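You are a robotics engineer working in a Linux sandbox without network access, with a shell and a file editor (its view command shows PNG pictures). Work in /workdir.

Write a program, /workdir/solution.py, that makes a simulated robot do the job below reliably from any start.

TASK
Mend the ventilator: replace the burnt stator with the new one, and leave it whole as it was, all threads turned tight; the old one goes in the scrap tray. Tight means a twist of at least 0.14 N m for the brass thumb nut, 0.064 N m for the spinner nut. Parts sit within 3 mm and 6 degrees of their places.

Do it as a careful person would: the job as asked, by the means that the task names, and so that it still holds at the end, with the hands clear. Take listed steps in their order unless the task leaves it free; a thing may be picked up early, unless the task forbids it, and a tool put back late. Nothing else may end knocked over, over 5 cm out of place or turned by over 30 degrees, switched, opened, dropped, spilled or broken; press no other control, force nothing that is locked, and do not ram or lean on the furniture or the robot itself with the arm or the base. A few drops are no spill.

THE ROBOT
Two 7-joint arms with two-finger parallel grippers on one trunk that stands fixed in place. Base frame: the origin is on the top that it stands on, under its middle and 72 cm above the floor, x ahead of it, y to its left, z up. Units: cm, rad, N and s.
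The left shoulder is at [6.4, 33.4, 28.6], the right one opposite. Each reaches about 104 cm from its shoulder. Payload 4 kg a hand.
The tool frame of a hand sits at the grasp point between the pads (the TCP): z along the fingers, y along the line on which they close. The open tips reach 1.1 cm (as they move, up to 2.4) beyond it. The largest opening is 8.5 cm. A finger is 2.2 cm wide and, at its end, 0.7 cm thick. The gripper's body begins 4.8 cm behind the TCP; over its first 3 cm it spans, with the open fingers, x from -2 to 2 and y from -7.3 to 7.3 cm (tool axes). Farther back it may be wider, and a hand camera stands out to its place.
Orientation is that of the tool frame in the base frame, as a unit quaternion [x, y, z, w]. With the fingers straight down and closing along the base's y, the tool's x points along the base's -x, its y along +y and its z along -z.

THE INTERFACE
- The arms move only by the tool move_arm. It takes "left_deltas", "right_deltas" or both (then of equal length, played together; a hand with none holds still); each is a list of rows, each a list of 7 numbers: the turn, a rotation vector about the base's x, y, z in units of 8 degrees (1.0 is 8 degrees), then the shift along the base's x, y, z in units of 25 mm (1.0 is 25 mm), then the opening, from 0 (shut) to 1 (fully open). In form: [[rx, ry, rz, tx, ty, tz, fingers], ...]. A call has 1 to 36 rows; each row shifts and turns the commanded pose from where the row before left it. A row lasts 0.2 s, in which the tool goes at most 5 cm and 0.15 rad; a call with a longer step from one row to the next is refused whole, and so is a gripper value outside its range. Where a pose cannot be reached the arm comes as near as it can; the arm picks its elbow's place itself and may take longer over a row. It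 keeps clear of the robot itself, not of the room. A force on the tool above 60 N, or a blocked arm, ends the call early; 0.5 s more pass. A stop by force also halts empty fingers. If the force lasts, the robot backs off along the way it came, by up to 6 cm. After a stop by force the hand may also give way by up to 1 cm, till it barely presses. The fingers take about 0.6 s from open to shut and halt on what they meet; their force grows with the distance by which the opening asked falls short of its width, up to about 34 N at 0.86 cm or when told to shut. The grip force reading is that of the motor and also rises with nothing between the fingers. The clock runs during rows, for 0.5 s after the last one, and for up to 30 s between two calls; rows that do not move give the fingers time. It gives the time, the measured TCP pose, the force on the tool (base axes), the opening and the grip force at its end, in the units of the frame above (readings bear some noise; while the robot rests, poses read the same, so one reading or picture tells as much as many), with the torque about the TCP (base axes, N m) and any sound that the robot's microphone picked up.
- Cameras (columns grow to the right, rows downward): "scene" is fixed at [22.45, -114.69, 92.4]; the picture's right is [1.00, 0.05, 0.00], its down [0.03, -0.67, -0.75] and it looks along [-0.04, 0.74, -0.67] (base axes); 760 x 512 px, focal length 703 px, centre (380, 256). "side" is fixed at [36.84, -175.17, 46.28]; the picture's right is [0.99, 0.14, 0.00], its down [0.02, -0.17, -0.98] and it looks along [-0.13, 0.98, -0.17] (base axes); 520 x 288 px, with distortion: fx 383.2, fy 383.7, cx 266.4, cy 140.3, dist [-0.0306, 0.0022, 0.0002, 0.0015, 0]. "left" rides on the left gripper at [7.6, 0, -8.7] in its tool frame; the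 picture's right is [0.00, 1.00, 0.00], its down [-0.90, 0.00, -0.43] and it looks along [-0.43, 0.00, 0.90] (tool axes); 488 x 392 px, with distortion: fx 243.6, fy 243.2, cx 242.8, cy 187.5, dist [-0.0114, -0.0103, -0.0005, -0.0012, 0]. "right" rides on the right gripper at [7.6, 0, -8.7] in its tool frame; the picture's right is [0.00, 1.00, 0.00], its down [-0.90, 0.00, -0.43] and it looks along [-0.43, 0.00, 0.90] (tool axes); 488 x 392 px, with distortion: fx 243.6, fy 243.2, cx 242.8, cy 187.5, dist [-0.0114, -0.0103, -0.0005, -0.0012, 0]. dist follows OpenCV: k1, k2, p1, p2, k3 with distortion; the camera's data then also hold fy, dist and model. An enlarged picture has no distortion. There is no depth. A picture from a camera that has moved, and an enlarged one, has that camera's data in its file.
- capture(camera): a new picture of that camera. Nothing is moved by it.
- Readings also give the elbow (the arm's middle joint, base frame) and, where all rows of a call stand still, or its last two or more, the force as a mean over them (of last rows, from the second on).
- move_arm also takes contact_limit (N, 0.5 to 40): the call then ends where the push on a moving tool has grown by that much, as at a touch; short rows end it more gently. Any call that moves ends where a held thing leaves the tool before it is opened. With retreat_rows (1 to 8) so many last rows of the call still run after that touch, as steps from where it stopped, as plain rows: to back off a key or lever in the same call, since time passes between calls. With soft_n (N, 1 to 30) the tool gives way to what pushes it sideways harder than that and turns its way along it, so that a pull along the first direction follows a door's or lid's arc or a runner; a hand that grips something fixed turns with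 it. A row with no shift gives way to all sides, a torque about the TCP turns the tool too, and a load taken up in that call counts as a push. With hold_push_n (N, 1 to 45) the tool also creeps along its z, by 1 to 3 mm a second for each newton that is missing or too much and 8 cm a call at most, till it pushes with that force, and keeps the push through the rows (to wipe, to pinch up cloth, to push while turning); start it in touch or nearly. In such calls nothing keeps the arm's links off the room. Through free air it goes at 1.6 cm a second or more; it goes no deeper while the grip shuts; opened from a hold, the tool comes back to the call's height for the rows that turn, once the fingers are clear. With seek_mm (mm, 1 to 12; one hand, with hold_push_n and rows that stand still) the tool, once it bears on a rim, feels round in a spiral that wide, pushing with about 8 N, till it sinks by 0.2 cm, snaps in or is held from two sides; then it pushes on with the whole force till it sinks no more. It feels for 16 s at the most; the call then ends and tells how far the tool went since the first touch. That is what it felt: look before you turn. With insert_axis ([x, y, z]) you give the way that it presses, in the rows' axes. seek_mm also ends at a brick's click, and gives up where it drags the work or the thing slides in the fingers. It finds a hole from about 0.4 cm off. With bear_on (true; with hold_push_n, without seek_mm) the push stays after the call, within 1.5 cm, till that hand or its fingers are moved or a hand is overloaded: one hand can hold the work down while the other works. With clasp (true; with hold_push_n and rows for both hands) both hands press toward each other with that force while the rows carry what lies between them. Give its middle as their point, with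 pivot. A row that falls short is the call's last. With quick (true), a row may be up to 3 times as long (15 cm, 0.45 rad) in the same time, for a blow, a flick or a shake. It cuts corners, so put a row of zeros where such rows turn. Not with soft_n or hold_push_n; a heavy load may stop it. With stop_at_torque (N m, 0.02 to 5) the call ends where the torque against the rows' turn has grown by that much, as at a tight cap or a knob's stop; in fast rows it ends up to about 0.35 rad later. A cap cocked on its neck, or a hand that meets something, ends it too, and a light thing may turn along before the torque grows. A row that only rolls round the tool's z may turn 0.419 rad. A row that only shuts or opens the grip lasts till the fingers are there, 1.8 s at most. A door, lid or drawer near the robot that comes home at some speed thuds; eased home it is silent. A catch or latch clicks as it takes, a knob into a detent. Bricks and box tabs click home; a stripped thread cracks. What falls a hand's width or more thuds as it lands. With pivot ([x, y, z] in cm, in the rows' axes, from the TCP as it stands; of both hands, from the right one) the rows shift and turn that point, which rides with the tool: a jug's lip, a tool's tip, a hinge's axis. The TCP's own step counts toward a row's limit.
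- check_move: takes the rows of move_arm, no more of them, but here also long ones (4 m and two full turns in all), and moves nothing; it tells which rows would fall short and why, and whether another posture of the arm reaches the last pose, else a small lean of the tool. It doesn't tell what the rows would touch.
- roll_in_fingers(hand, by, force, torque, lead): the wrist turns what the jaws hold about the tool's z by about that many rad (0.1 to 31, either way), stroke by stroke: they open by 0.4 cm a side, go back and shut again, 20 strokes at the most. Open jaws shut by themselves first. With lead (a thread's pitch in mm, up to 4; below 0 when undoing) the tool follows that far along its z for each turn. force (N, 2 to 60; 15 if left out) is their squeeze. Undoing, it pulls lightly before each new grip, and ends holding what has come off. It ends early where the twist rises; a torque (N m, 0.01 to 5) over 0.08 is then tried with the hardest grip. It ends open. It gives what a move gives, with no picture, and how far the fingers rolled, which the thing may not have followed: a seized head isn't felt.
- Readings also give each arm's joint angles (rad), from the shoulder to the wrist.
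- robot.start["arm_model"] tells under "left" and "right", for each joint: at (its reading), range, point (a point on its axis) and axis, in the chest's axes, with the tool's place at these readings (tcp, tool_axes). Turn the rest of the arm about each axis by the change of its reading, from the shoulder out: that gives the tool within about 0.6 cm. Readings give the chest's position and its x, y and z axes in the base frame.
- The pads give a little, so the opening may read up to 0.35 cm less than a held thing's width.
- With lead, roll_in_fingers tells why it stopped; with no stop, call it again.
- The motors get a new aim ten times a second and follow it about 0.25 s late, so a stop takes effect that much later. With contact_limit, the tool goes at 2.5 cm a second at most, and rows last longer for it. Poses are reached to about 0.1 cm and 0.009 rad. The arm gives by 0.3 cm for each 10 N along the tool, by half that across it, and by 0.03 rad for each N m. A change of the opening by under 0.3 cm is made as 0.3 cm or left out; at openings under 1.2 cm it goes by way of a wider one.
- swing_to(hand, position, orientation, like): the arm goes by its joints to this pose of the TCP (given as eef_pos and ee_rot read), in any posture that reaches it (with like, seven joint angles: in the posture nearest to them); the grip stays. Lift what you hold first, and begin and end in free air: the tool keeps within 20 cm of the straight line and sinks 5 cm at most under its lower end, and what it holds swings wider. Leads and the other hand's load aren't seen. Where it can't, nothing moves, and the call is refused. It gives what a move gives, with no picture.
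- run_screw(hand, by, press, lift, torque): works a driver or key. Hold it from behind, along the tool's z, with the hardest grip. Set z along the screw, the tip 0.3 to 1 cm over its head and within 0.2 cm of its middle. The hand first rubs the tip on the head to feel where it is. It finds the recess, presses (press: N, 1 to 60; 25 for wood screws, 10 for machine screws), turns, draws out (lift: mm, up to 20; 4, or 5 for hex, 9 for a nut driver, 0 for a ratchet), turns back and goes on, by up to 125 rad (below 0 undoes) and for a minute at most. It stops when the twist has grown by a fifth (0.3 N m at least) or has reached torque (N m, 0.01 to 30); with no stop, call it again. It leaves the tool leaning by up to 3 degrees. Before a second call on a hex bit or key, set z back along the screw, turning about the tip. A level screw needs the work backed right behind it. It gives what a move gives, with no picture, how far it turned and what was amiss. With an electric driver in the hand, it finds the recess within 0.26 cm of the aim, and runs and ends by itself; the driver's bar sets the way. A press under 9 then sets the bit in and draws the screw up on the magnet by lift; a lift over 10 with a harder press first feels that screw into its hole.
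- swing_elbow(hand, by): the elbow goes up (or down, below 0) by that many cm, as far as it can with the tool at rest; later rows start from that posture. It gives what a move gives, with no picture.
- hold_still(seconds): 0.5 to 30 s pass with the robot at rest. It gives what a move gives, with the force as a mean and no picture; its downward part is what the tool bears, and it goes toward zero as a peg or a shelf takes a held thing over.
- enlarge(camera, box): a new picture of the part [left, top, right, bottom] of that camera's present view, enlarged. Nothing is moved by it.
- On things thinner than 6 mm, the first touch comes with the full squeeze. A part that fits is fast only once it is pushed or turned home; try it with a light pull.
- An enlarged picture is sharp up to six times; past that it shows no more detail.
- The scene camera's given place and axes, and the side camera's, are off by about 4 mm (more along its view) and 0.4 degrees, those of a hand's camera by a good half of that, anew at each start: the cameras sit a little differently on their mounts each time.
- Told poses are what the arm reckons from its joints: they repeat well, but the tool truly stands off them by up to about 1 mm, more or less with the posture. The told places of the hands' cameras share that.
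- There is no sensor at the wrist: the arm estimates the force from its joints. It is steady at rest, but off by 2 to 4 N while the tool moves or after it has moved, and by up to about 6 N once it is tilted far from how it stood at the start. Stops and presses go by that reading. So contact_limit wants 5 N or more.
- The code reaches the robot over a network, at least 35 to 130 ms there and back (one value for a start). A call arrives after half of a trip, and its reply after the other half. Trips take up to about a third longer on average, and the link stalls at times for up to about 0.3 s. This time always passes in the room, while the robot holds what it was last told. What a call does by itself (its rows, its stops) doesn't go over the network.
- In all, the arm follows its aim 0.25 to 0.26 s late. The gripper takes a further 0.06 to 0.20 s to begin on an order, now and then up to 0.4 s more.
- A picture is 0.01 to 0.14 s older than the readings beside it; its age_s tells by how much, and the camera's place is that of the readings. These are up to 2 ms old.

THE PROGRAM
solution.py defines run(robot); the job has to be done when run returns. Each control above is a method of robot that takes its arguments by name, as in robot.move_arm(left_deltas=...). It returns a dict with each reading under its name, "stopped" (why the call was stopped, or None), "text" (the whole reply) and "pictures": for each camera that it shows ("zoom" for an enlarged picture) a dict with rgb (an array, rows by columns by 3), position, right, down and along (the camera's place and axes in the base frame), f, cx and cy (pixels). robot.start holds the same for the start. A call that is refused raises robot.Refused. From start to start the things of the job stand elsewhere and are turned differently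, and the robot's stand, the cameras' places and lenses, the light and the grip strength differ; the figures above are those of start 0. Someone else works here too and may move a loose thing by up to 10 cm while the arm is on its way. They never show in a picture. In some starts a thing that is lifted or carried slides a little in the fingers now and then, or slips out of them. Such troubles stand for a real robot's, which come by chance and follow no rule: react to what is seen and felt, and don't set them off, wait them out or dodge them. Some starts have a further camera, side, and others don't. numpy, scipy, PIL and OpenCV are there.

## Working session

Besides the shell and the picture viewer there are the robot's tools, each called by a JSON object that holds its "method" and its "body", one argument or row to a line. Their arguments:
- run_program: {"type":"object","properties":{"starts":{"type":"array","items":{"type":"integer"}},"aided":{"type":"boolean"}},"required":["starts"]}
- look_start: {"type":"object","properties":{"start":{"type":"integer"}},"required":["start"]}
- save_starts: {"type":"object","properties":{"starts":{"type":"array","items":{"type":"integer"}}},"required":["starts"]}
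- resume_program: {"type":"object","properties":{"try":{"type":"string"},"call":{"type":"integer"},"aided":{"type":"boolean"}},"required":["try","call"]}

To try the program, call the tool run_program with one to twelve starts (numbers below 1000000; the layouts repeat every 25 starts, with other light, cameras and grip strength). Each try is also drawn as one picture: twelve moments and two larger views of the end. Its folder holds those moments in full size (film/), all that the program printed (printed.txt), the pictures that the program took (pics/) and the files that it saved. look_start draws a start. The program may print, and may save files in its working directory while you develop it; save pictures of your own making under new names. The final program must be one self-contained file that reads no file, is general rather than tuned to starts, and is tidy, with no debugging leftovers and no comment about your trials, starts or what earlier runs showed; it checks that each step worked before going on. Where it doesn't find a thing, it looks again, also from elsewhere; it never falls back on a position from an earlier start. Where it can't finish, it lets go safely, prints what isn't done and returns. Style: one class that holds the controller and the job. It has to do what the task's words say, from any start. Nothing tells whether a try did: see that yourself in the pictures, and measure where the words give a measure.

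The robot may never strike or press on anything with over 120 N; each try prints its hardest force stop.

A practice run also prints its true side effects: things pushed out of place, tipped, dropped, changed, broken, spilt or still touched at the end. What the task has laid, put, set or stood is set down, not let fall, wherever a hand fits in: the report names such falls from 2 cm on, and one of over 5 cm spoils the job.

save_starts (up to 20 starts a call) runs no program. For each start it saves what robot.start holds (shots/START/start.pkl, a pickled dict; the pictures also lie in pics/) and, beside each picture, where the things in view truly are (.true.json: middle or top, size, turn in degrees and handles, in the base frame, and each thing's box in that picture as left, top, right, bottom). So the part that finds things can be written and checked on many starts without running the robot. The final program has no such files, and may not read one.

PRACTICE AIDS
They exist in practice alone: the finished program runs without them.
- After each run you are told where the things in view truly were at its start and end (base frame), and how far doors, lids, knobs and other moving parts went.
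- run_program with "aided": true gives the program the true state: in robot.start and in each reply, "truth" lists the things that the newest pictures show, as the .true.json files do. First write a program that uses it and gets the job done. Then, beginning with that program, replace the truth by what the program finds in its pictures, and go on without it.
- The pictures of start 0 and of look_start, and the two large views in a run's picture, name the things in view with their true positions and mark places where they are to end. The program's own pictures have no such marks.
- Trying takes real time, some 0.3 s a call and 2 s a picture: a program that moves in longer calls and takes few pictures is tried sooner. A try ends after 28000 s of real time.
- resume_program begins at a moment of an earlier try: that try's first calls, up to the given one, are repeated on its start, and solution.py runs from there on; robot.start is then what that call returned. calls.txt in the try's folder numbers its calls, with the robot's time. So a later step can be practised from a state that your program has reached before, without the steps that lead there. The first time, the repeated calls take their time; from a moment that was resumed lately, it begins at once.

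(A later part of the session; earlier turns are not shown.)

View /workdir/pics/m0.png

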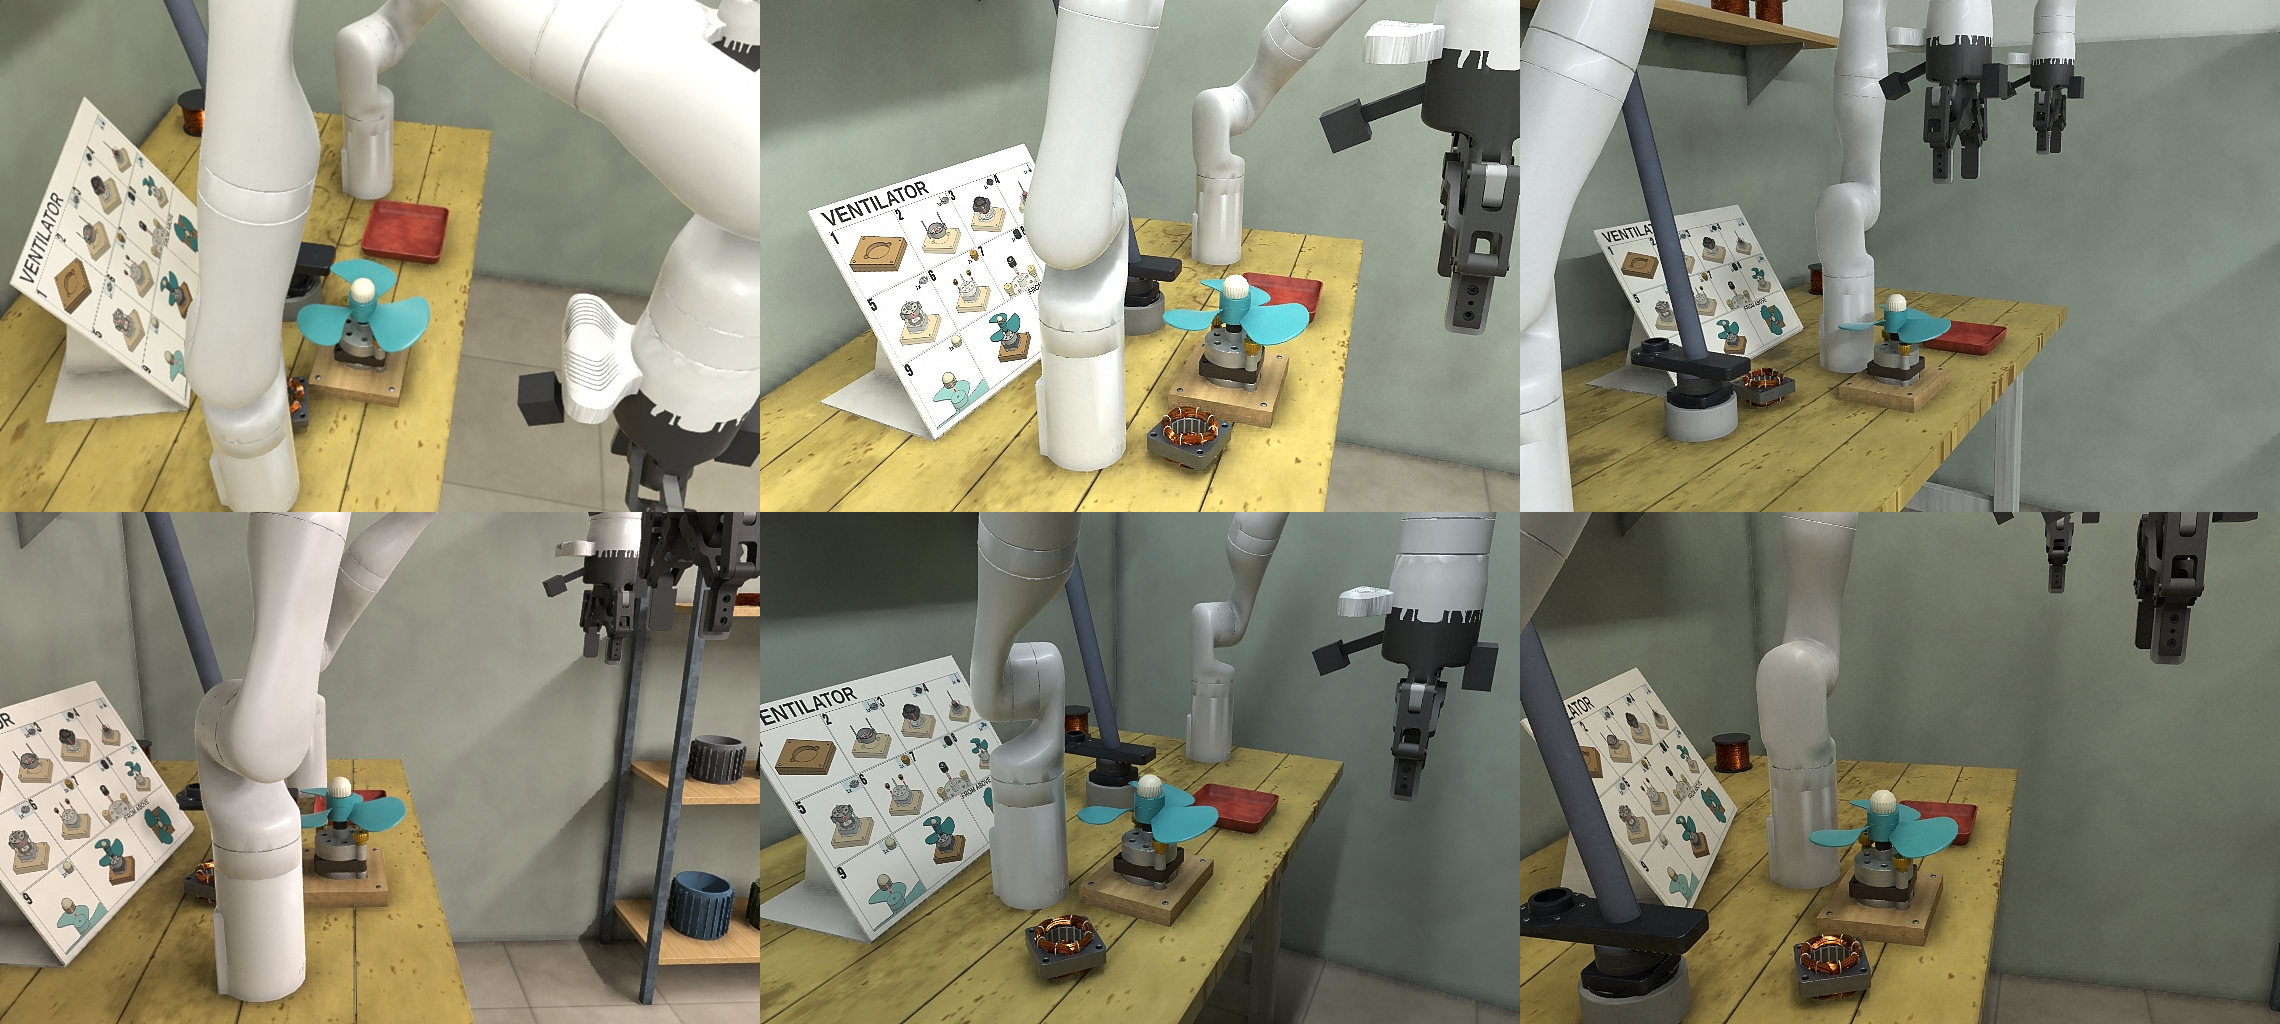

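View /workdir/pics/m1.png

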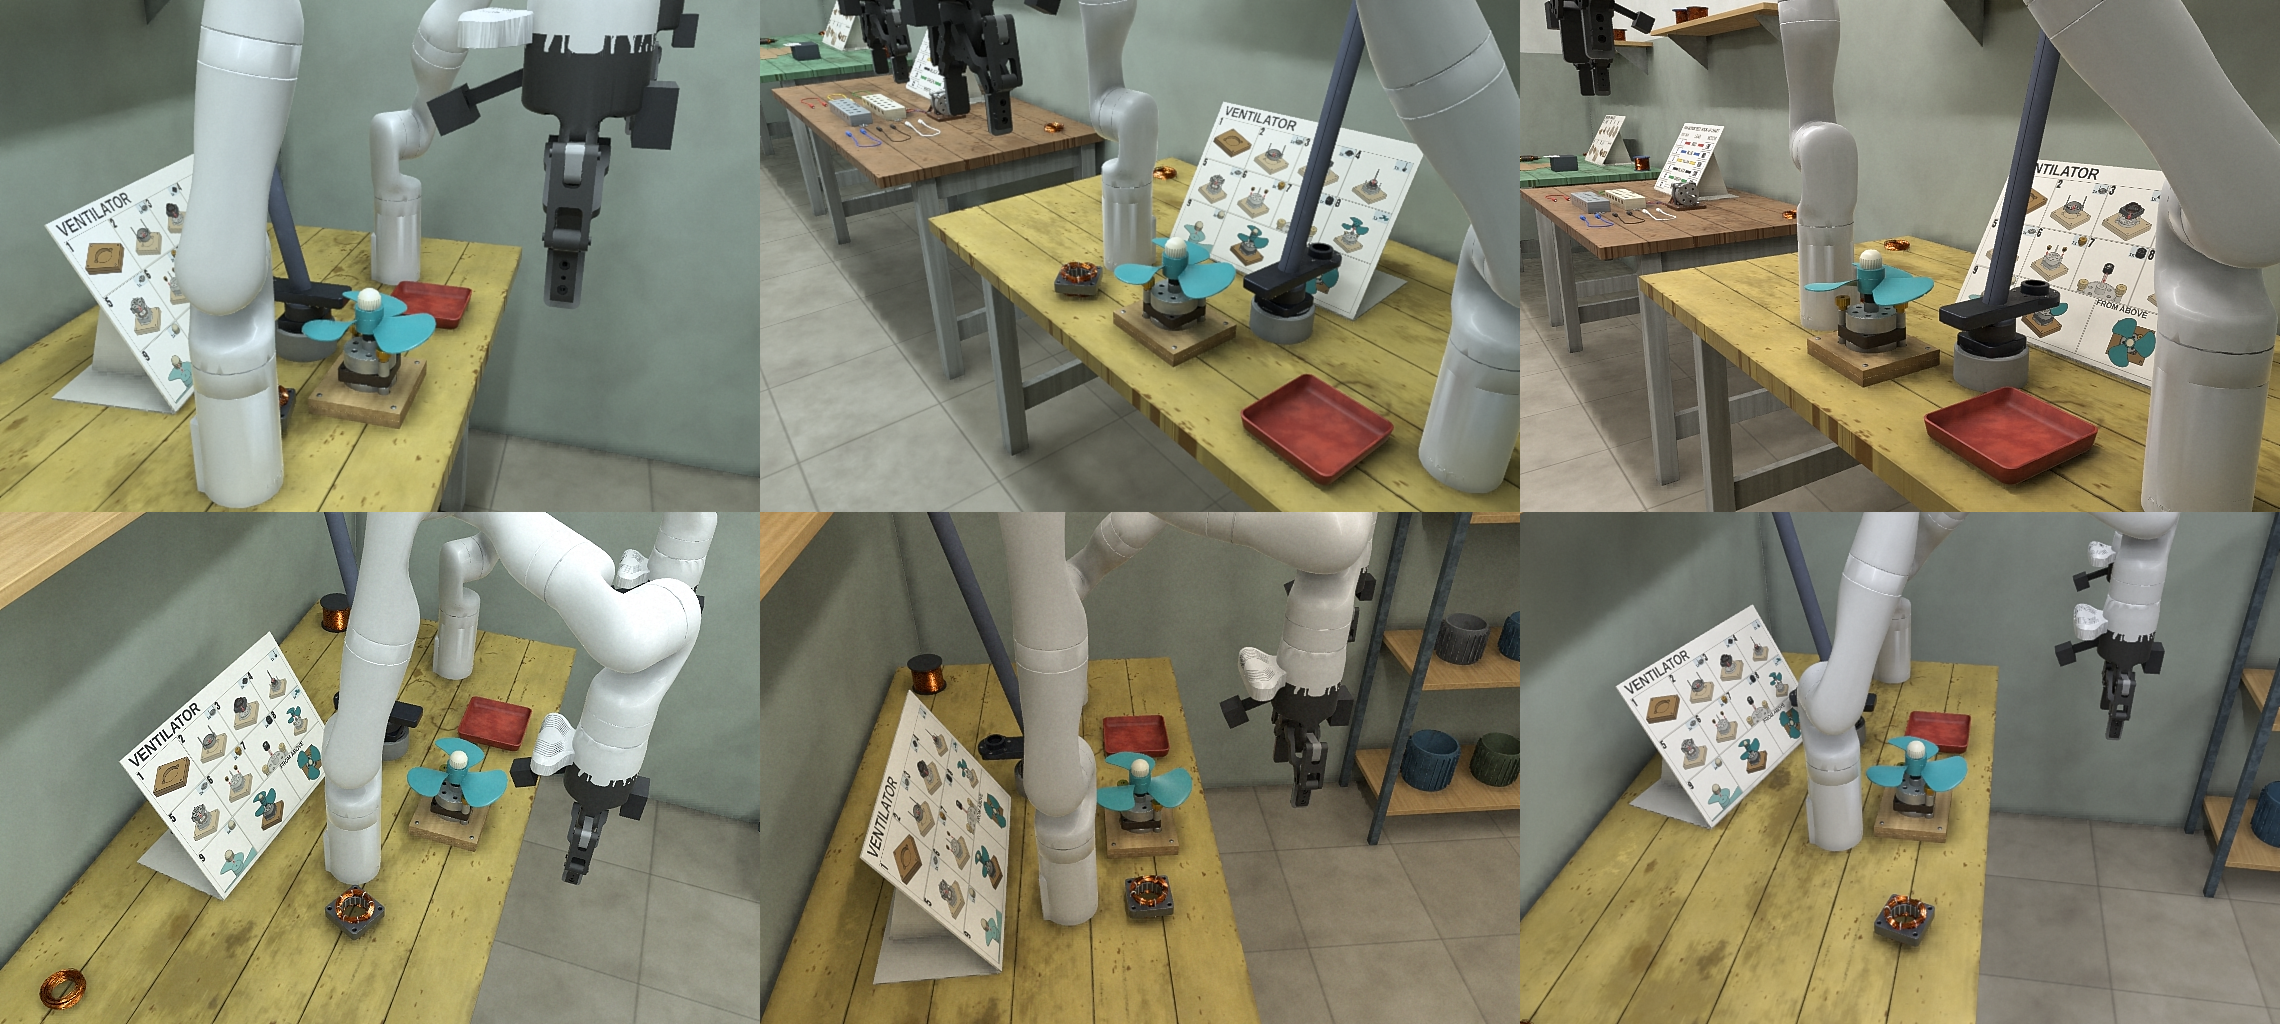

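{"method": "save_starts", "body": {
  "starts": [13,14,15,16,17,18,19,20,21,22,23,24,25,26,50,1000,1001,1002]
}}

```text
shots/13: start.pkl, pics/000_scene.true.json, pics/000_right.true.json, pics/000_left.true.json, pics/000_side.true.json
shots/14: start.pkl, pics/000_scene.true.json, pics/000_right.true.json, pics/000_left.true.json, pics/000_side.true.json
shots/15: start.pkl, pics/000_scene.true.json, pics/000_right.true.json, pics/000_left.true.json, pics/000_side.true.json
shots/16: start.pkl, pics/000_scene.true.json, pics/000_right.true.json, pics/000_left.true.json, pics/000_side.true.json
shots/17: start.pkl, pics/000_scene.true.json, pics/000_right.true.json, pics/000_left.true.json, pics/000_side.true.json
shots/18: start.pkl, pics/000_scene.true.json, pics/000_right.true.json, pics/000_left.true.json, pics/000_side.true.json
shots/19: start.pkl, pics/000_scene.true.json, pics/000_right.true.json, pics/000_left.true.json, pics/000_side.true.json
shots/20: start.pkl, pics/000_scene.true.json, pics/000_right.true.json, pics/000_left.true.json, pics/000_side.true.json
shots/21: start.pkl, pics/000_scene.true.json, pics/000_right.true.json, pics/000_left.true.json, pics/000_side.true.json
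shots/22: start.pkl, pics/000_scene.true.json, pics/000_right.true.json, pics/000_left.true.json, pics/000_side.true.json
shots/23: start.pkl, pics/000_scene.true.json, pics/000_right.true.json, pics/000_left.true.json, pics/000_side.true.json
shots/24: start.pkl, pics/000_scene.true.json, pics/000_right.true.json, pics/000_left.true.json, pics/000_side.true.json
shots/25: start.pkl, pics/000_scene.true.json, pics/000_right.true.json, pics/000_left.true.json, pics/000_side.true.json
shots/26: start.pkl, pics/000_scene.true.json, pics/000_right.true.json, pics/000_left.true.json, pics/000_side.true.json
shots/50: start.pkl, pics/000_scene.true.json, pics/000_right.true.json, pics/000_left.true.json, pics/000_side.true.json
shots/1000: start.pkl, pics/000_scene.true.json, pics/000_right.true.json, pics/000_left.true.json, pics/000_side.true.json
shots/1001: start.pkl, pics/000_scene.true.json, pics/000_right.true.json, pics/000_left.true.json, pics/000_side.true.json
shots/1002: start.pkl, pics/000_scene.true.json, pics/000_right.true.json, pics/000_left.true.json, pics/000_side.true.json
```

```bash
cd /workdir && python3 -c "
import pickle,json,glob,os
for i in sorted(int(x) for x in os.listdir('shots')):
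    s=pickle.load(open(f'shots/{i}/start.pkl','rb'))
    th={}
    for f in glob.glob(f'shots/{i}/pics/*.true.json'):
        for t in json.load(open(f))['things']:
            th[t['name']]=t
    g=lambda n:(th[n].get('centre',th[n].get('top')),th[n]['yaw']) if n in th else None
    print(i,len(s['pictures']),g('burnt stator'),g('new stator'),g('scrap tray'),g('fan impeller'),s['left_eef_pos'],s['right_eef_pos'],s['pictures']['scene']['position'])
"
```

```text
0 4 ([19.2, -25.0, 4.3], 90.0) ([6.7, -45.2, 2.2], 171.0) ([20.7, 4.0, 0.4], -90.0) ([19.6, -24.5, 12.1], 90.0) [45.93, -2.45, 38.45] [49.93, -33.49, 24.43] [  22.45 -114.69   92.4 ]
1 4 ([14.2, -10.0, 4.3], 90.0) ([5.0, -21.4, 2.2], 107.0) ([15.7, 19.0, 0.4], -90.0) ([14.6, -9.5, 12.1], 90.0) [54.3, 1.98, 34.92] [42.48, -46.1, 33.72] [ 28.98 -76.25  81.8 ]
2 4 ([19.2, -15.0, 4.3], 90.0) ([17.6, -30.2, 2.2], -14.0) ([20.7, 14.0, 0.4], -90.0) ([19.6, -14.5, 12.1], 90.0) [54.25, -3.97, 28.92] [40.44, -49.67, 31.77] [ 34.45 -95.62  49.43]
3 4 ([19.2, 25.0, 4.3], 90.0) ([1.8, 12.5, 2.2], 166.0) ([20.7, 54.0, 1.3], 90.0) ([19.6, 25.5, 12.1], 90.0) [37.17, 50.52, 39.22] [37.48, 3.01, 37.47] [ 66.03 -74.3   42.01]
4 4 ([14.2, -10.0, 4.3], 90.0) ([-2.8, -12.8, 2.2], 62.0) ([15.7, 19.0, 0.4], -90.0) ([14.6, -9.5, 12.1], 90.0) [54.28, 1.59, 32.18] [44.33, -41.51, 39.59] [ 16.21 -95.74  43.27]
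5 4 ([19.2, -25.0, 4.3], 90.0) ([18.1, -44.1, 2.2], -130.0) ([20.7, 4.0, 0.4], -90.0) ([19.6, -24.5, 12.1], 90.0) [45.92, -1.76, 41.36] [49.85, -33.47, 24.39] [ 52.62 -94.9   44.12]
6 4 ([19.2, 25.0, 4.3], 90.0) ([17.4, 8.5, 2.2], 115.0) ([20.7, 54.0, 1.3], 90.0) ([19.6, 25.5, 12.1], 90.0) [38.66, 53.15, 39.89] [45.88, 3.2, 36.89] [ 37.98 -51.6   42.29]
7 4 ([14.2, -10.0, 4.3], 90.0) ([2.8, -21.0, 2.2], 103.0) ([15.7, 19.0, 0.4], -90.0) ([14.6, -9.5, 12.1], 90.0) [45.84, -3.56, 39.83] [40.7, -47.7, 37.25] [ 41.86 -92.52  54.49]
8 4 ([14.2, -10.0, 4.3], 90.0) ([18.9, -30.2, 2.2], 135.0) ([15.7, 19.0, 0.4], -90.0) ([14.6, -9.5, 12.1], 90.0) [45.84, -3.7, 41.3] [39.69, -48.57, 37.94] [70.66 53.53 56.21]
9 4 ([9.2, -15.0, 4.3], 90.0) ([-6.2, -40.8, 2.2], 127.0) ([10.7, 14.0, 0.4], -90.0) ([9.6, -14.5, 12.1], 90.0) [45.75, -4.83, 41.21] [35.13, -51.3, 38.33] [59.97 60.72 37.23]
10 4 ([19.2, -15.0, 4.3], 90.0) ([10.3, -43.9, 2.2], 155.0) ([20.7, 14.0, 0.4], -90.0) ([19.6, -14.5, 12.1], 90.0) [45.44, -6.98, 36.76] [41.39, -47.12, 34.47] [  38.07 -108.49   99.44]
11 4 ([19.2, -15.0, 4.3], 90.0) ([19.1, -34.1, 2.2], -87.0) ([20.7, 14.0, 0.4], -90.0) ([19.6, -14.5, 12.1], 90.0) [54.16, -4.28, 32.9] [35.37, -46.81, 36.62] [  10.34 -114.33   90.08]
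12 4 ([19.2, -25.0, 4.3], 90.0) ([21.3, -54.1, 2.2], -16.0) ([20.7, 4.0, 1.3], 90.0) ([19.6, -24.5, 12.1], 90.0) [54.32, -1.2, 28.84] [49.88, -33.55, 28.78] [  31.74 -129.88   81.78]
13 4 ([19.2, -15.0, 4.3], 90.0) ([16.9, -41.5, 2.2], 130.0) ([20.7, 14.0, 0.4], -90.0) ([19.6, -14.5, 12.1], 90.0) [45.82, -3.7, 40.24] [34.62, -48.03, 35.99] [53.99 62.91 40.87]
14 4 ([19.2, -25.0, 4.3], 90.0) ([12.4, -45.9, 2.2], 147.0) ([20.7, 4.0, 0.4], -90.0) ([19.6, -24.5, 12.1], 90.0) [54.26, -2.69, 34.07] [49.87, -33.53, 34.06] [ 28.92 -90.88  65.62]
15 4 ([19.2, -15.0, 4.3], 90.0) ([18.3, -35.2, 2.2], 114.0) ([20.7, 14.0, 1.3], 90.0) ([19.6, -14.5, 12.1], 90.0) [45.25, -8.23, 28.84] [43.39, -56.67, 36.5] [75.89 49.62 48.64]
16 4 ([14.2, -10.0, 4.3], 90.0) ([22.6, -39.3, 2.2], -179.0) ([15.7, 19.0, 0.4], -90.0) ([14.6, -9.5, 12.1], 90.0) [45.97, 0.41, 36.17] [39.06, -47.81, 34.36] [72.07 56.69 37.82]
17 4 ([19.2, -25.0, 4.3], 90.0) ([23.2, -63.0, 2.2], -99.0) ([20.7, 4.0, 1.3], 90.0) ([19.6, -24.5, 12.1], 90.0) [54.34, -1.29, 28.84] [49.9, -33.52, 28.82] [  58.07 -105.14   49.9 ]
18 4 ([19.2, -25.0, 4.3], 90.0) ([25.1, -40.3, 2.2], 8.0) ([20.7, 4.0, 0.4], -90.0) ([19.6, -24.5, 12.1], 90.0) [45.98, -0.75, 41.01] [49.84, -33.59, 24.41] [  19.94 -119.1    95.97]
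19 4 ([19.2, 25.0, 4.3], 90.0) ([0.5, 16.2, 2.2], -58.0) ([20.7, 54.0, 1.3], 90.0) ([19.6, 25.5, 12.1], 90.0) [39.07, 42.99, 33.46] [37.21, 5.63, 31.01] [ 68.21 -73.77  56.59]
20 4 ([19.2, -25.0, 4.3], 90.0) ([22.1, -51.2, 2.2], -100.0) ([20.7, 4.0, 0.4], -90.0) ([19.6, -24.5, 12.1], 90.0) [45.88, -3.01, 37.78] [37.33, -33.54, 37.77] [ 14.83 -90.29  73.46]
21 4 ([19.2, -15.0, 4.3], 90.0) ([26.6, -29.2, 2.2], -163.0) ([20.7, 14.0, 0.4], -90.0) ([19.6, -14.5, 12.1], 90.0) [45.35, -7.64, 34.82] [38.19, -44.8, 34.15] [60.82 59.73 36.63]
22 4 ([19.2, -25.0, 4.3], 90.0) ([19.5, -46.5, 2.2], -69.0) ([20.7, 4.0, 0.4], -90.0) ([19.6, -24.5, 12.1], 90.0) [45.83, -2.96, 39.66] [49.87, -33.56, 24.38] [  32.96 -102.18   35.86]
23 4 ([14.2, -10.0, 4.3], 90.0) ([21.7, -28.2, 2.2], -6.0) ([15.7, 19.0, 0.4], -90.0) ([14.6, -9.5, 12.1], 90.0) [45.83, 3.58, 40.64] [47.3, -51.41, 35.32] [ 25.21 -92.69  76.51]
24 4 ([19.2, 25.0, 4.3], 90.0) ([4.3, 10.7, 2.2], 82.0) ([20.7, 54.0, 1.3], 90.0) ([19.6, 25.5, 12.1], 90.0) [46.43, 51.44, 34.43] [46.03, 0.19, 36.76] [ 41.89 112.01  47.18]
25 4 ([19.2, -25.0, 4.3], 90.0) ([6.7, -45.2, 2.2], 171.0) ([20.7, 4.0, 0.4], -90.0) ([19.6, -24.5, 12.1], 90.0) [45.67, -5.27, 39.65] [49.99, -33.52, 24.43] [ 16.82 -92.36  62.84]
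26 4 ([14.2, -10.0, 4.3], 90.0) ([5.0, -21.4, 2.2], 107.0) ([15.7, 19.0, 0.4], -90.0) ([14.6, -9.5, 12.1], 90.0) [45.98, -0.5, 40.57] [32.93, -31.99, 38.48] [  39.63 -100.38   84.96]
50 4 ([19.2, -25.0, 4.3], 90.0) ([6.7, -45.2, 2.2], 171.0) ([20.7, 4.0, 0.4], -90.0) ([19.6, -24.5, 12.1], 90.0) [45.92, -2.25, 38.83] [37.37, -33.54, 38.77] [  32.86 -119.76   82.31]
1000 4 ([19.2, -25.0, 4.3], 90.0) ([6.7, -45.2, 2.2], 171.0) ([20.7, 4.0, 0.4], -90.0) ([19.6, -24.5, 12.1], 90.0) [54.08, -5.42, 32.05] [37.38, -33.54, 31.99] [  29.16 -138.1    40.73]
1001 4 ([14.2, -10.0, 4.3], 90.0) ([5.0, -21.4, 2.2], 107.0) ([15.7, 19.0, 0.4], -90.0) ([14.6, -9.5, 12.1], 90.0) [45.81, 4.02, 40.1] [32.58, -32.34, 41.26] [-23.5  -42.98  86.63]
1002 4 ([19.2, -15.0, 4.3], 90.0) ([17.6, -30.2, 2.2], -14.0) ([20.7, 14.0, 0.4], -90.0) ([19.6, -14.5, 12.1], 90.0) [46.05, -0.2, 38.88] [36.94, -45.5, 41.46] [ 61.13 -87.57  35.95]
```

```bash
mkdir -p /workdir/dev && cd /workdir && cat > dev/base.py <<'EOF'
import numpy as np, time, pickle
from scipy.spatial.transform import Rotation as Rot
from PIL import Image
DOWN = np.diag([-1.0, 1.0, -1.0])
def Rz(a): return Rot.from_euler('z', a).as_matrix()
class B:
    def __init__(s, robot):
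        s.r = robot; s.last = robot.start; s.open = {'left':1.0,'right':1.0}; s.n=0
    def pos(s,h): return np.array(s.last[h+'_eef_pos'],float)
    def rot(s,h): return Rot.from_quat(s.last[h+'_ee_rot']).as_matrix()
    def rows(s,h,p,R,g=None,step=4.0,astep=0.14):
        d=np.array(p,float)-s.pos(h); w=Rot.from_matrix(R@s.rot(h).T).as_rotvec()
        n=int(max(1,np.ceil(np.linalg.norm(d)/step),np.ceil(np.linalg.norm(w)/astep)))
        if g is not None: s.open[h]=g
        return [list(np.degrees(w)/8/n)+list(d/2.5/n)+[s.open[h]] for _ in range(n)]
    def go(s,h,p,R,g=None,step=4.0,astep=0.14,**k):
        rows=s.rows(h,p,R,g,step,astep)
        for i in range(0,len(rows),36):
            t=time.time()
            s.last=s.r.move_arm(**{h+'_deltas':rows[i:i+36]},**k)
            print('go',h,np.round(p,2),'->',s.pos(h),'F',s.last[h+'_force'],'T',s.last[h+'_wrist_torque'],'gap',s.last[h+'_finger_gap'],'q',s.last[h+'_joint angles'],s.last['stopped'],list(s.last.get('pictures',{})),round(time.time()-t,2))
        return s.last
    def look(s,h,eye,target,roll=0.0):
        a=np.array(target,float)-eye; a/=np.linalg.norm(a)
        return a
    def save(s,name,pic):
        pickle.dump(pic,open(name+'.pkl','wb')); Image.fromarray(pic['rgb']).save(name+'.png')
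    def cap(s,cam,name):
        r=s.r.capture(camera=cam); s.save(name,r['pictures'][cam]); return r['pictures'][cam]
    def zoom(s,cam,box,name):
        r=s.r.enlarge(camera=cam,box=[int(b) for b in box]); s.save(name,r['pictures']['zoom']); return r['pictures']['zoom']
def proj(pic,P):
    d=np.asarray(P,float)-pic['position']
    z=d@pic['along']
    return np.stack([pic['cx']+pic['f']*(d@pic['right'])/z,pic['cy']+pic['f']*(d@pic['down'])/z],-1)
CAMP=np.array([7.6,0,-8.7]); CAMR=np.array([[0,1,0],[-0.9025,0,-0.4308],[-0.4308,0,0.9025]]).T
def campose(eye,target,down_hint):
    a=np.array(target,float)-np.array(eye,float); a/=np.linalg.norm(a)
    d=np.array(down_hint,float); d-=a*(a@d); d/=np.linalg.norm(d)
    C=np.stack([np.cross(d,a),d,a],1)
    R=Rot.from_matrix(C@CAMR.T).as_matrix()
    return np.array(eye,float)-R@CAMP,R
EOF
cat dev/base.py > solution.py; cat >> solution.py <<'EOF'
def run(robot):
    b=B(robot)
    print(robot.start.get('truth'))
    print([m for m in dir(robot) if not m.startswith('_')])
    t=time.time()
    z=b.zoom('scene',[400,90,680,330],'poster'); print(time.time()-t, {k:(v if k!='rgb' else v.shape) for k,v in z.items()})
    for i,bx in enumerate([[440,100,570,200],[540,110,670,210],[420,160,550,260],[520,180,650,280],[400,210,530,310]]):
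        b.zoom('scene',bx,f'poster{i}')
    b.zoom('scene',[345,225,490,370],'fan')
    b.zoom('scene',[280,245,360,310],'stator')
    r=b.go('left',[35,0,35],DOWN)
    print(r['text'])
    print({k:v for k,v in r.items() if k not in('pictures','text')})
EOF
```

```text
(no output)
```

{"method": "run_program", "body": {
  "starts": [8],
  "aided": true
}}

```text
start 8: the program ran to its end; ended at 4 s after 9 calls; force stops 0; side effects: none; picture: runs/004_start8/film.png
truly, at the start (base frame, cm): rear motor shell middle [14.2, -10.0, 5.0], turned 90.0 degrees; new stator middle [18.9, -30.2, 2.2], turned 135.0 degrees; front motor shell middle [14.2, -10.0, 7.0], turned 90.0 degrees; fan impeller middle [14.6, -9.5, 12.1], turned 90.0 degrees; dust collar middle [14.2, -10.0, 9.5], turned 90.0 degrees; brass thumb nut middle [17.1, -12.9, 8.3], turned 90.0 degrees; spinner nut middle [14.2, -10.0, 15.0], turned 90.0 degrees; burnt stator middle [14.2, -10.0, 4.3], turned 90.0 degrees; scrap tray top [15.7, 19.0, 0.4], turned -90.0 degrees
truly, at the end (base frame, cm): rear motor shell middle [14.2, -10.0, 5.0], turned 90.0 degrees; new stator middle [18.9, -30.2, 2.2], turned 135.0 degrees; front motor shell middle [14.2, -10.0, 7.0], turned 90.0 degrees; fan impeller middle [14.6, -9.5, 12.1], turned 90.0 degrees; dust collar middle [14.2, -10.0, 9.5], turned 90.0 degrees; brass thumb nut middle [17.1, -12.9, 8.3], turned 90.0 degrees; spinner nut middle [14.2, -10.0, 15.0], turned 90.0 degrees; burnt stator middle [14.2, -10.0, 4.3], turned 90.0 degrees; scrap tray top [15.7, 19.0, 0.4], turned -90.0 degrees; scrap tray middle [15.7, 19.0, 1.3], turned 90.0 degrees
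 [0.0, 0.1, -0.2]
right_wrist_torque: [-0.03, 0.01, 0.0]
right_finger_gap: 8.51
right_grip_force: 0.0
right_joint angles: [0.136, 0.145, 0.686, 1.497, -0.093, 1.532, -2.594]
right_elbow: [12.51, -32.81, 70.19]
left joints allow a turn about the tool's z of: [0.873, -6.283]
chest position: [0.01, -0.01, 28.57]
chest axes: [[1.0, 0.0, 0.0], [0.0, 1.0, 0.0], [0.0, 0.0, 1.0]]
{'stopped': None, 'time': 4.3, 'left_eef_pos': [34.9, -0.05, 35.03], 'left_ee_rot': [0.0, 1.0, -0.001, 0.002], 'left_force': [1.4, -1.9, 0.6], 'left_wrist_torque': [0.28, 0.13, -0.17], 'left_finger_gap': 8.51, 'left_grip_force': 0.0, 'left_joint angles': [0.878, 0.3, 0.038, 1.36, -0.01, 1.478, 2.302], 'left_elbow': [14.4, 23.8, 68.81], 'right_eef_pos': [39.69, -48.57, 37.93], 'right_ee_rot': [0.0, 1.0, 0.001, 0.0], 'right_force': [0.0, 0.1, -0.2], 'right_wrist_torque': [-0.03, 0.01, 0.0], 'right_finger_gap': 8.51, 'right_grip_force': 0.0, 'right_joint angles': [0.136, 0.145, 0.686, 1.497, -0.093, 1.532, -2.594], 'right_elbow': [12.51, -32.81, 70.19], "left joints allow a turn about the tool's z of": [0.873, -6.283], 'chest position': [0.01, -0.01, 28.57], 'chest axes': [[1.0, 0.0, 0.0], [0.0, 1.0, 0.0], [0.0, 0.0, 1.0]], 'truth': [{'name': 'rear motor shell', 'centre': [14.2, -10.0, 5.0], 'size': [7.4, 7.4, 7.6], 'yaw': 90.0, 'tilt': 0, 'foot_top_z': [1.2, 8.8]}, {'name': 'new stator', 'centre': [18.9, -30.2, 2.2], 'size': [7.4, 7.4, 4.3], 'yaw': 135.0, 'tilt': 0, 'foot_top_z': [0.0, 4.3]}, {'name': 'front motor shell', 'centre': [14.2, -10.0, 7.0], 'size': [7.4, 7.4, 3.6], 'yaw': 90.0, 'tilt': 0, 'foot_top_z': [5.2, 8.8]}, {'name': 'fan impeller', 'centre': [14.6, -9.5, 12.1], 'size': [17.9, 18.0, 3.4], 'yaw': 90.0, 'tilt': 0, 'foot_top_z': [10.4, 13.8]}, {'name': 'dust collar', 'centre': [14.2, -10.0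, 9.5], 'size': [2.1, 2.1, 1.4], 'yaw': 90.0, 'tilt': 0, 'foot_top_z': [8.8, 10.2]}, {'name': 'brass thumb nut', 'centre': [17.1, -12.9, 8.3], 'size': [2.2, 2.2, 1.8], 'yaw': 90.0, 'tilt': 0, 'foot_top_z': [7.4, 9.2]}, {'name': 'spinner nut', 'centre': [14.2, -10.0, 15.0], 'size': [3.2, 3.2, 2.3], 'yaw': 90.0, 'tilt': 0, 'foot_top_z': [13.8, 16.1]}, {'name': 'burnt stator', 'centre': [14.2, -10.0, 4.3], 'size': [7.4, 7.4, 4.3], 'yaw': 90.0, 'tilt': 0, 'foot_top_z': [2.2, 6.5]}, {'name': 'scrap tray', 'top': [15.7, 19.0, 0.4], 'size': [12.4, 12.4], 'yaw': -90.0}, {'name': 'scrap tray', 'centre': [15.7, 19.0, 1.3], 'size': [14.0, 14.0, 2.5], 'yaw': 90.0, 'tilt': 0, 'foot_top_z': [0.0, 2.5]}]}
```

```bash
cd /workdir && ls -R runs/004_start8; head -c 3500 runs/004_start8/printed.txt | tail -c 2300; cat runs/004_start8/calls.txt
```

```text
runs/004_start8:
calls.txt
fan.pkl
fan.png
film
film.png
pics
poster.pkl
poster.png
poster0.pkl
poster0.png
poster1.pkl
poster1.png
poster2.pkl
poster2.png
poster3.pkl
poster3.png
poster4.pkl
poster4.png
printed.txt
solution.py
stator.pkl
stator.png

runs/004_start8/film:
00_0s.png
01_0s.png
02_0s.png
03_0s.png
04_0s.png
05_0s.png
06_4s.png
07_4s.png
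08_4s.png
09_4s.png
10_4s.png
11_4s.png

runs/004_start8/pics:
000_left.json
000_left.png
000_right.json
000_right.png
000_scene.json
000_scene.png
000_side.json
000_side.png
001_zoom.json
001_zoom.png
002_zoom.json
002_zoom.png
003_zoom.json
003_zoom.png
004_zoom.json
004_zoom.png
005_zoom.json
005_zoom.png
006_zoom.json
006_zoom.png
007_zoom.json
007_zoom.png
008_zoom.json
008_zoom.png
n': array([70.66, 53.53, 56.21]), 'right': array([-0.7895,  0.6138,  0.    ]), 'down': array([ 0.2782,  0.3578, -0.8914]), 'along': array([-0.5472, -0.7037, -0.4532]), 'f': 1348.5, 'cx': 38.7, 'cy': 354.1, 'age_s': 0.035, 'rgb': (512, 760, 3)}
go left [35  0 35] -> [34.9  -0.05 35.03] F [1.4, -1.9, 0.6] T [0.28, 0.13, -0.17] gap 8.51 q [0.878, 0.3, 0.038, 1.36, -0.01, 1.478, 2.302] None [] 0.94
time: 4.3
left_eef_pos: [34.9, -0.05, 35.03]
left_ee_rot: [0.0, 1.0, -0.001, 0.002]
left_force: [1.4, -1.9, 0.6]
left_wrist_torque: [0.28, 0.13, -0.17]
left_finger_gap: 8.51
left_grip_force: 0.0
left_joint angles: [0.878, 0.3, 0.038, 1.36, -0.01, 1.478, 2.302]
left_elbow: [14.4, 23.8, 68.81]
right_eef_pos: [39.69, -48.57, 37.93]
right_ee_rot: [0.0, 1.0, 0.001, 0.0]
right_force: [0.0, 0.1, -0.2]
right_wrist_torque: [-0.03, 0.01, 0.0]
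right_finger_gap: 8.51
right_grip_force: 0.0
right_joint angles: [0.136, 0.145, 0.686, 1.497, -0.093, 1.532, -2.594]
right_elbow: [12.51, -32.81, 70.19]
left joints allow a turn about the tool's z of: [0.873, -6.283]
chest position: [0.01, -0.01, 28.57]
chest axes: [[1.0, 0.0, 0.0], [0.0, 1.0, 0.0], [0.0, 0.0, 1.0]]
{'stopped': None, 'time': 4.3, 'left_eef_pos': [34.9, -0.05, 35.03], 'left_ee_rot': [0.0, 1.0, -0.001, 0.002], 'left_force': [1.4, -1.9, 0.6], 'left_wrist_torque': [0.28, 0.13, -0.17], 'left_finger_gap': 8.51, 'left_grip_force': 0.0, 'left_joint angles': [0.878, 0.3, 0.038, 1.36, -0.01, 1.478, 2.302], 'left_elbow': [14.4, 23.8, 68.81], 'right_eef_pos': [39.69, -48.57, 37.93], 'right_ee_rot': [0.0, 1.0, 0.001, 0.0], 'right_force': [0.0, 0.1, -0.2], 'right_wrist_torque': [-0.03, 0.01, 0.0], 'right_finger_gap': 8.51, 'right_grip_force': 0.0, 'right_joint angles': [0.136, 0.145, 0.686, 1.497, -0.093, 1.532, -2.594], 'right_elbow': [12.51, -32.81, 70.19], "left joints allow a turn about the tool's z of": [0.873, -6.283], 'chest position': [0.01, -0.01, 28.57], 'chest axes': [[1.0, 0.0, 0.0], [0.0, 1.0, 0.0], [0.0, 0.0, 1.0]], 'truth': [{'name': 'rear motor shell', 'centre': [14.2, -10.0, 5.0], 'size': [7.4, 7.4, 7.6], 'yaw': 90.0, 'tilt': 0, 'foot_top_z': [1.2, 8.8]}, {'name': 'new stator', 'centre': [18.9, -30.2, 2.2], 'size': [7.4, 7.4, 4.3], 'yaw': 135.0, 'tilt': 0, 'foot_top_z': [0.0, 4.3]}, {'name': 'front motor shell', 'centre':1 0.1 s enlarge
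2 0.4 s enlarge
3 0.8 s enlarge
4 1.1 s enlarge
5 1.4 s enlarge
6 1.8 s enlarge
7 2.1 s enlarge
8 2.5 s enlarge
9 4.3 s move_arm
```

View /workdir/runs/004_start8/poster.png

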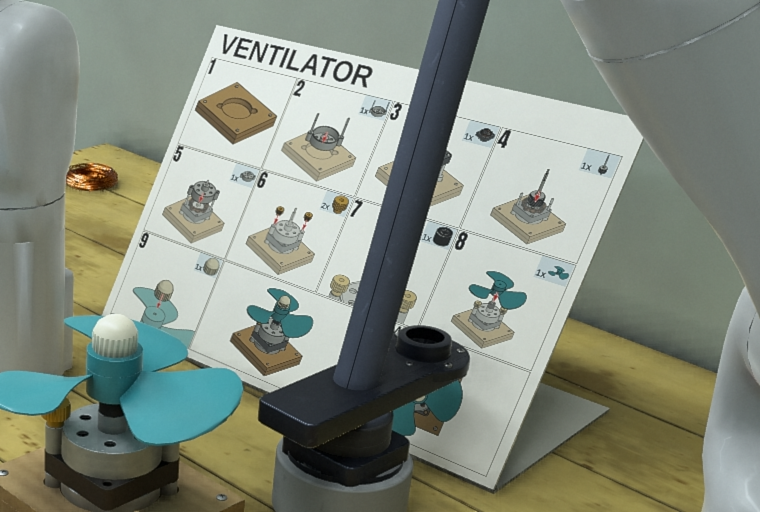

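View /workdir/runs/004_start8/fan.png

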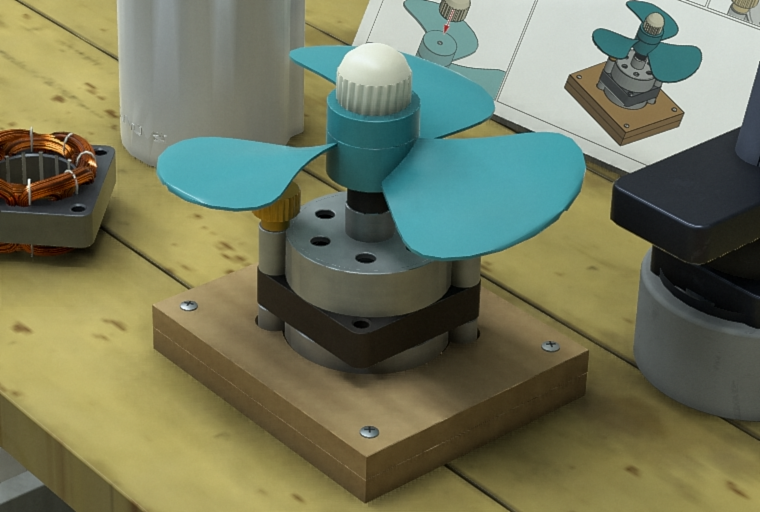

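```bash
cd /workdir && python3 -c "
from PIL import Image
W=Image.new('RGB',(760*3,512*2))
for i,n in enumerate(['poster0','poster1','poster2','poster3','poster4','stator']):
    W.paste(Image.open(f'runs/004_start8/{n}.png'),(760*(i%3),512*(i//3)))
W.save('pics/m2.png')"
```

```text
(no output)
```

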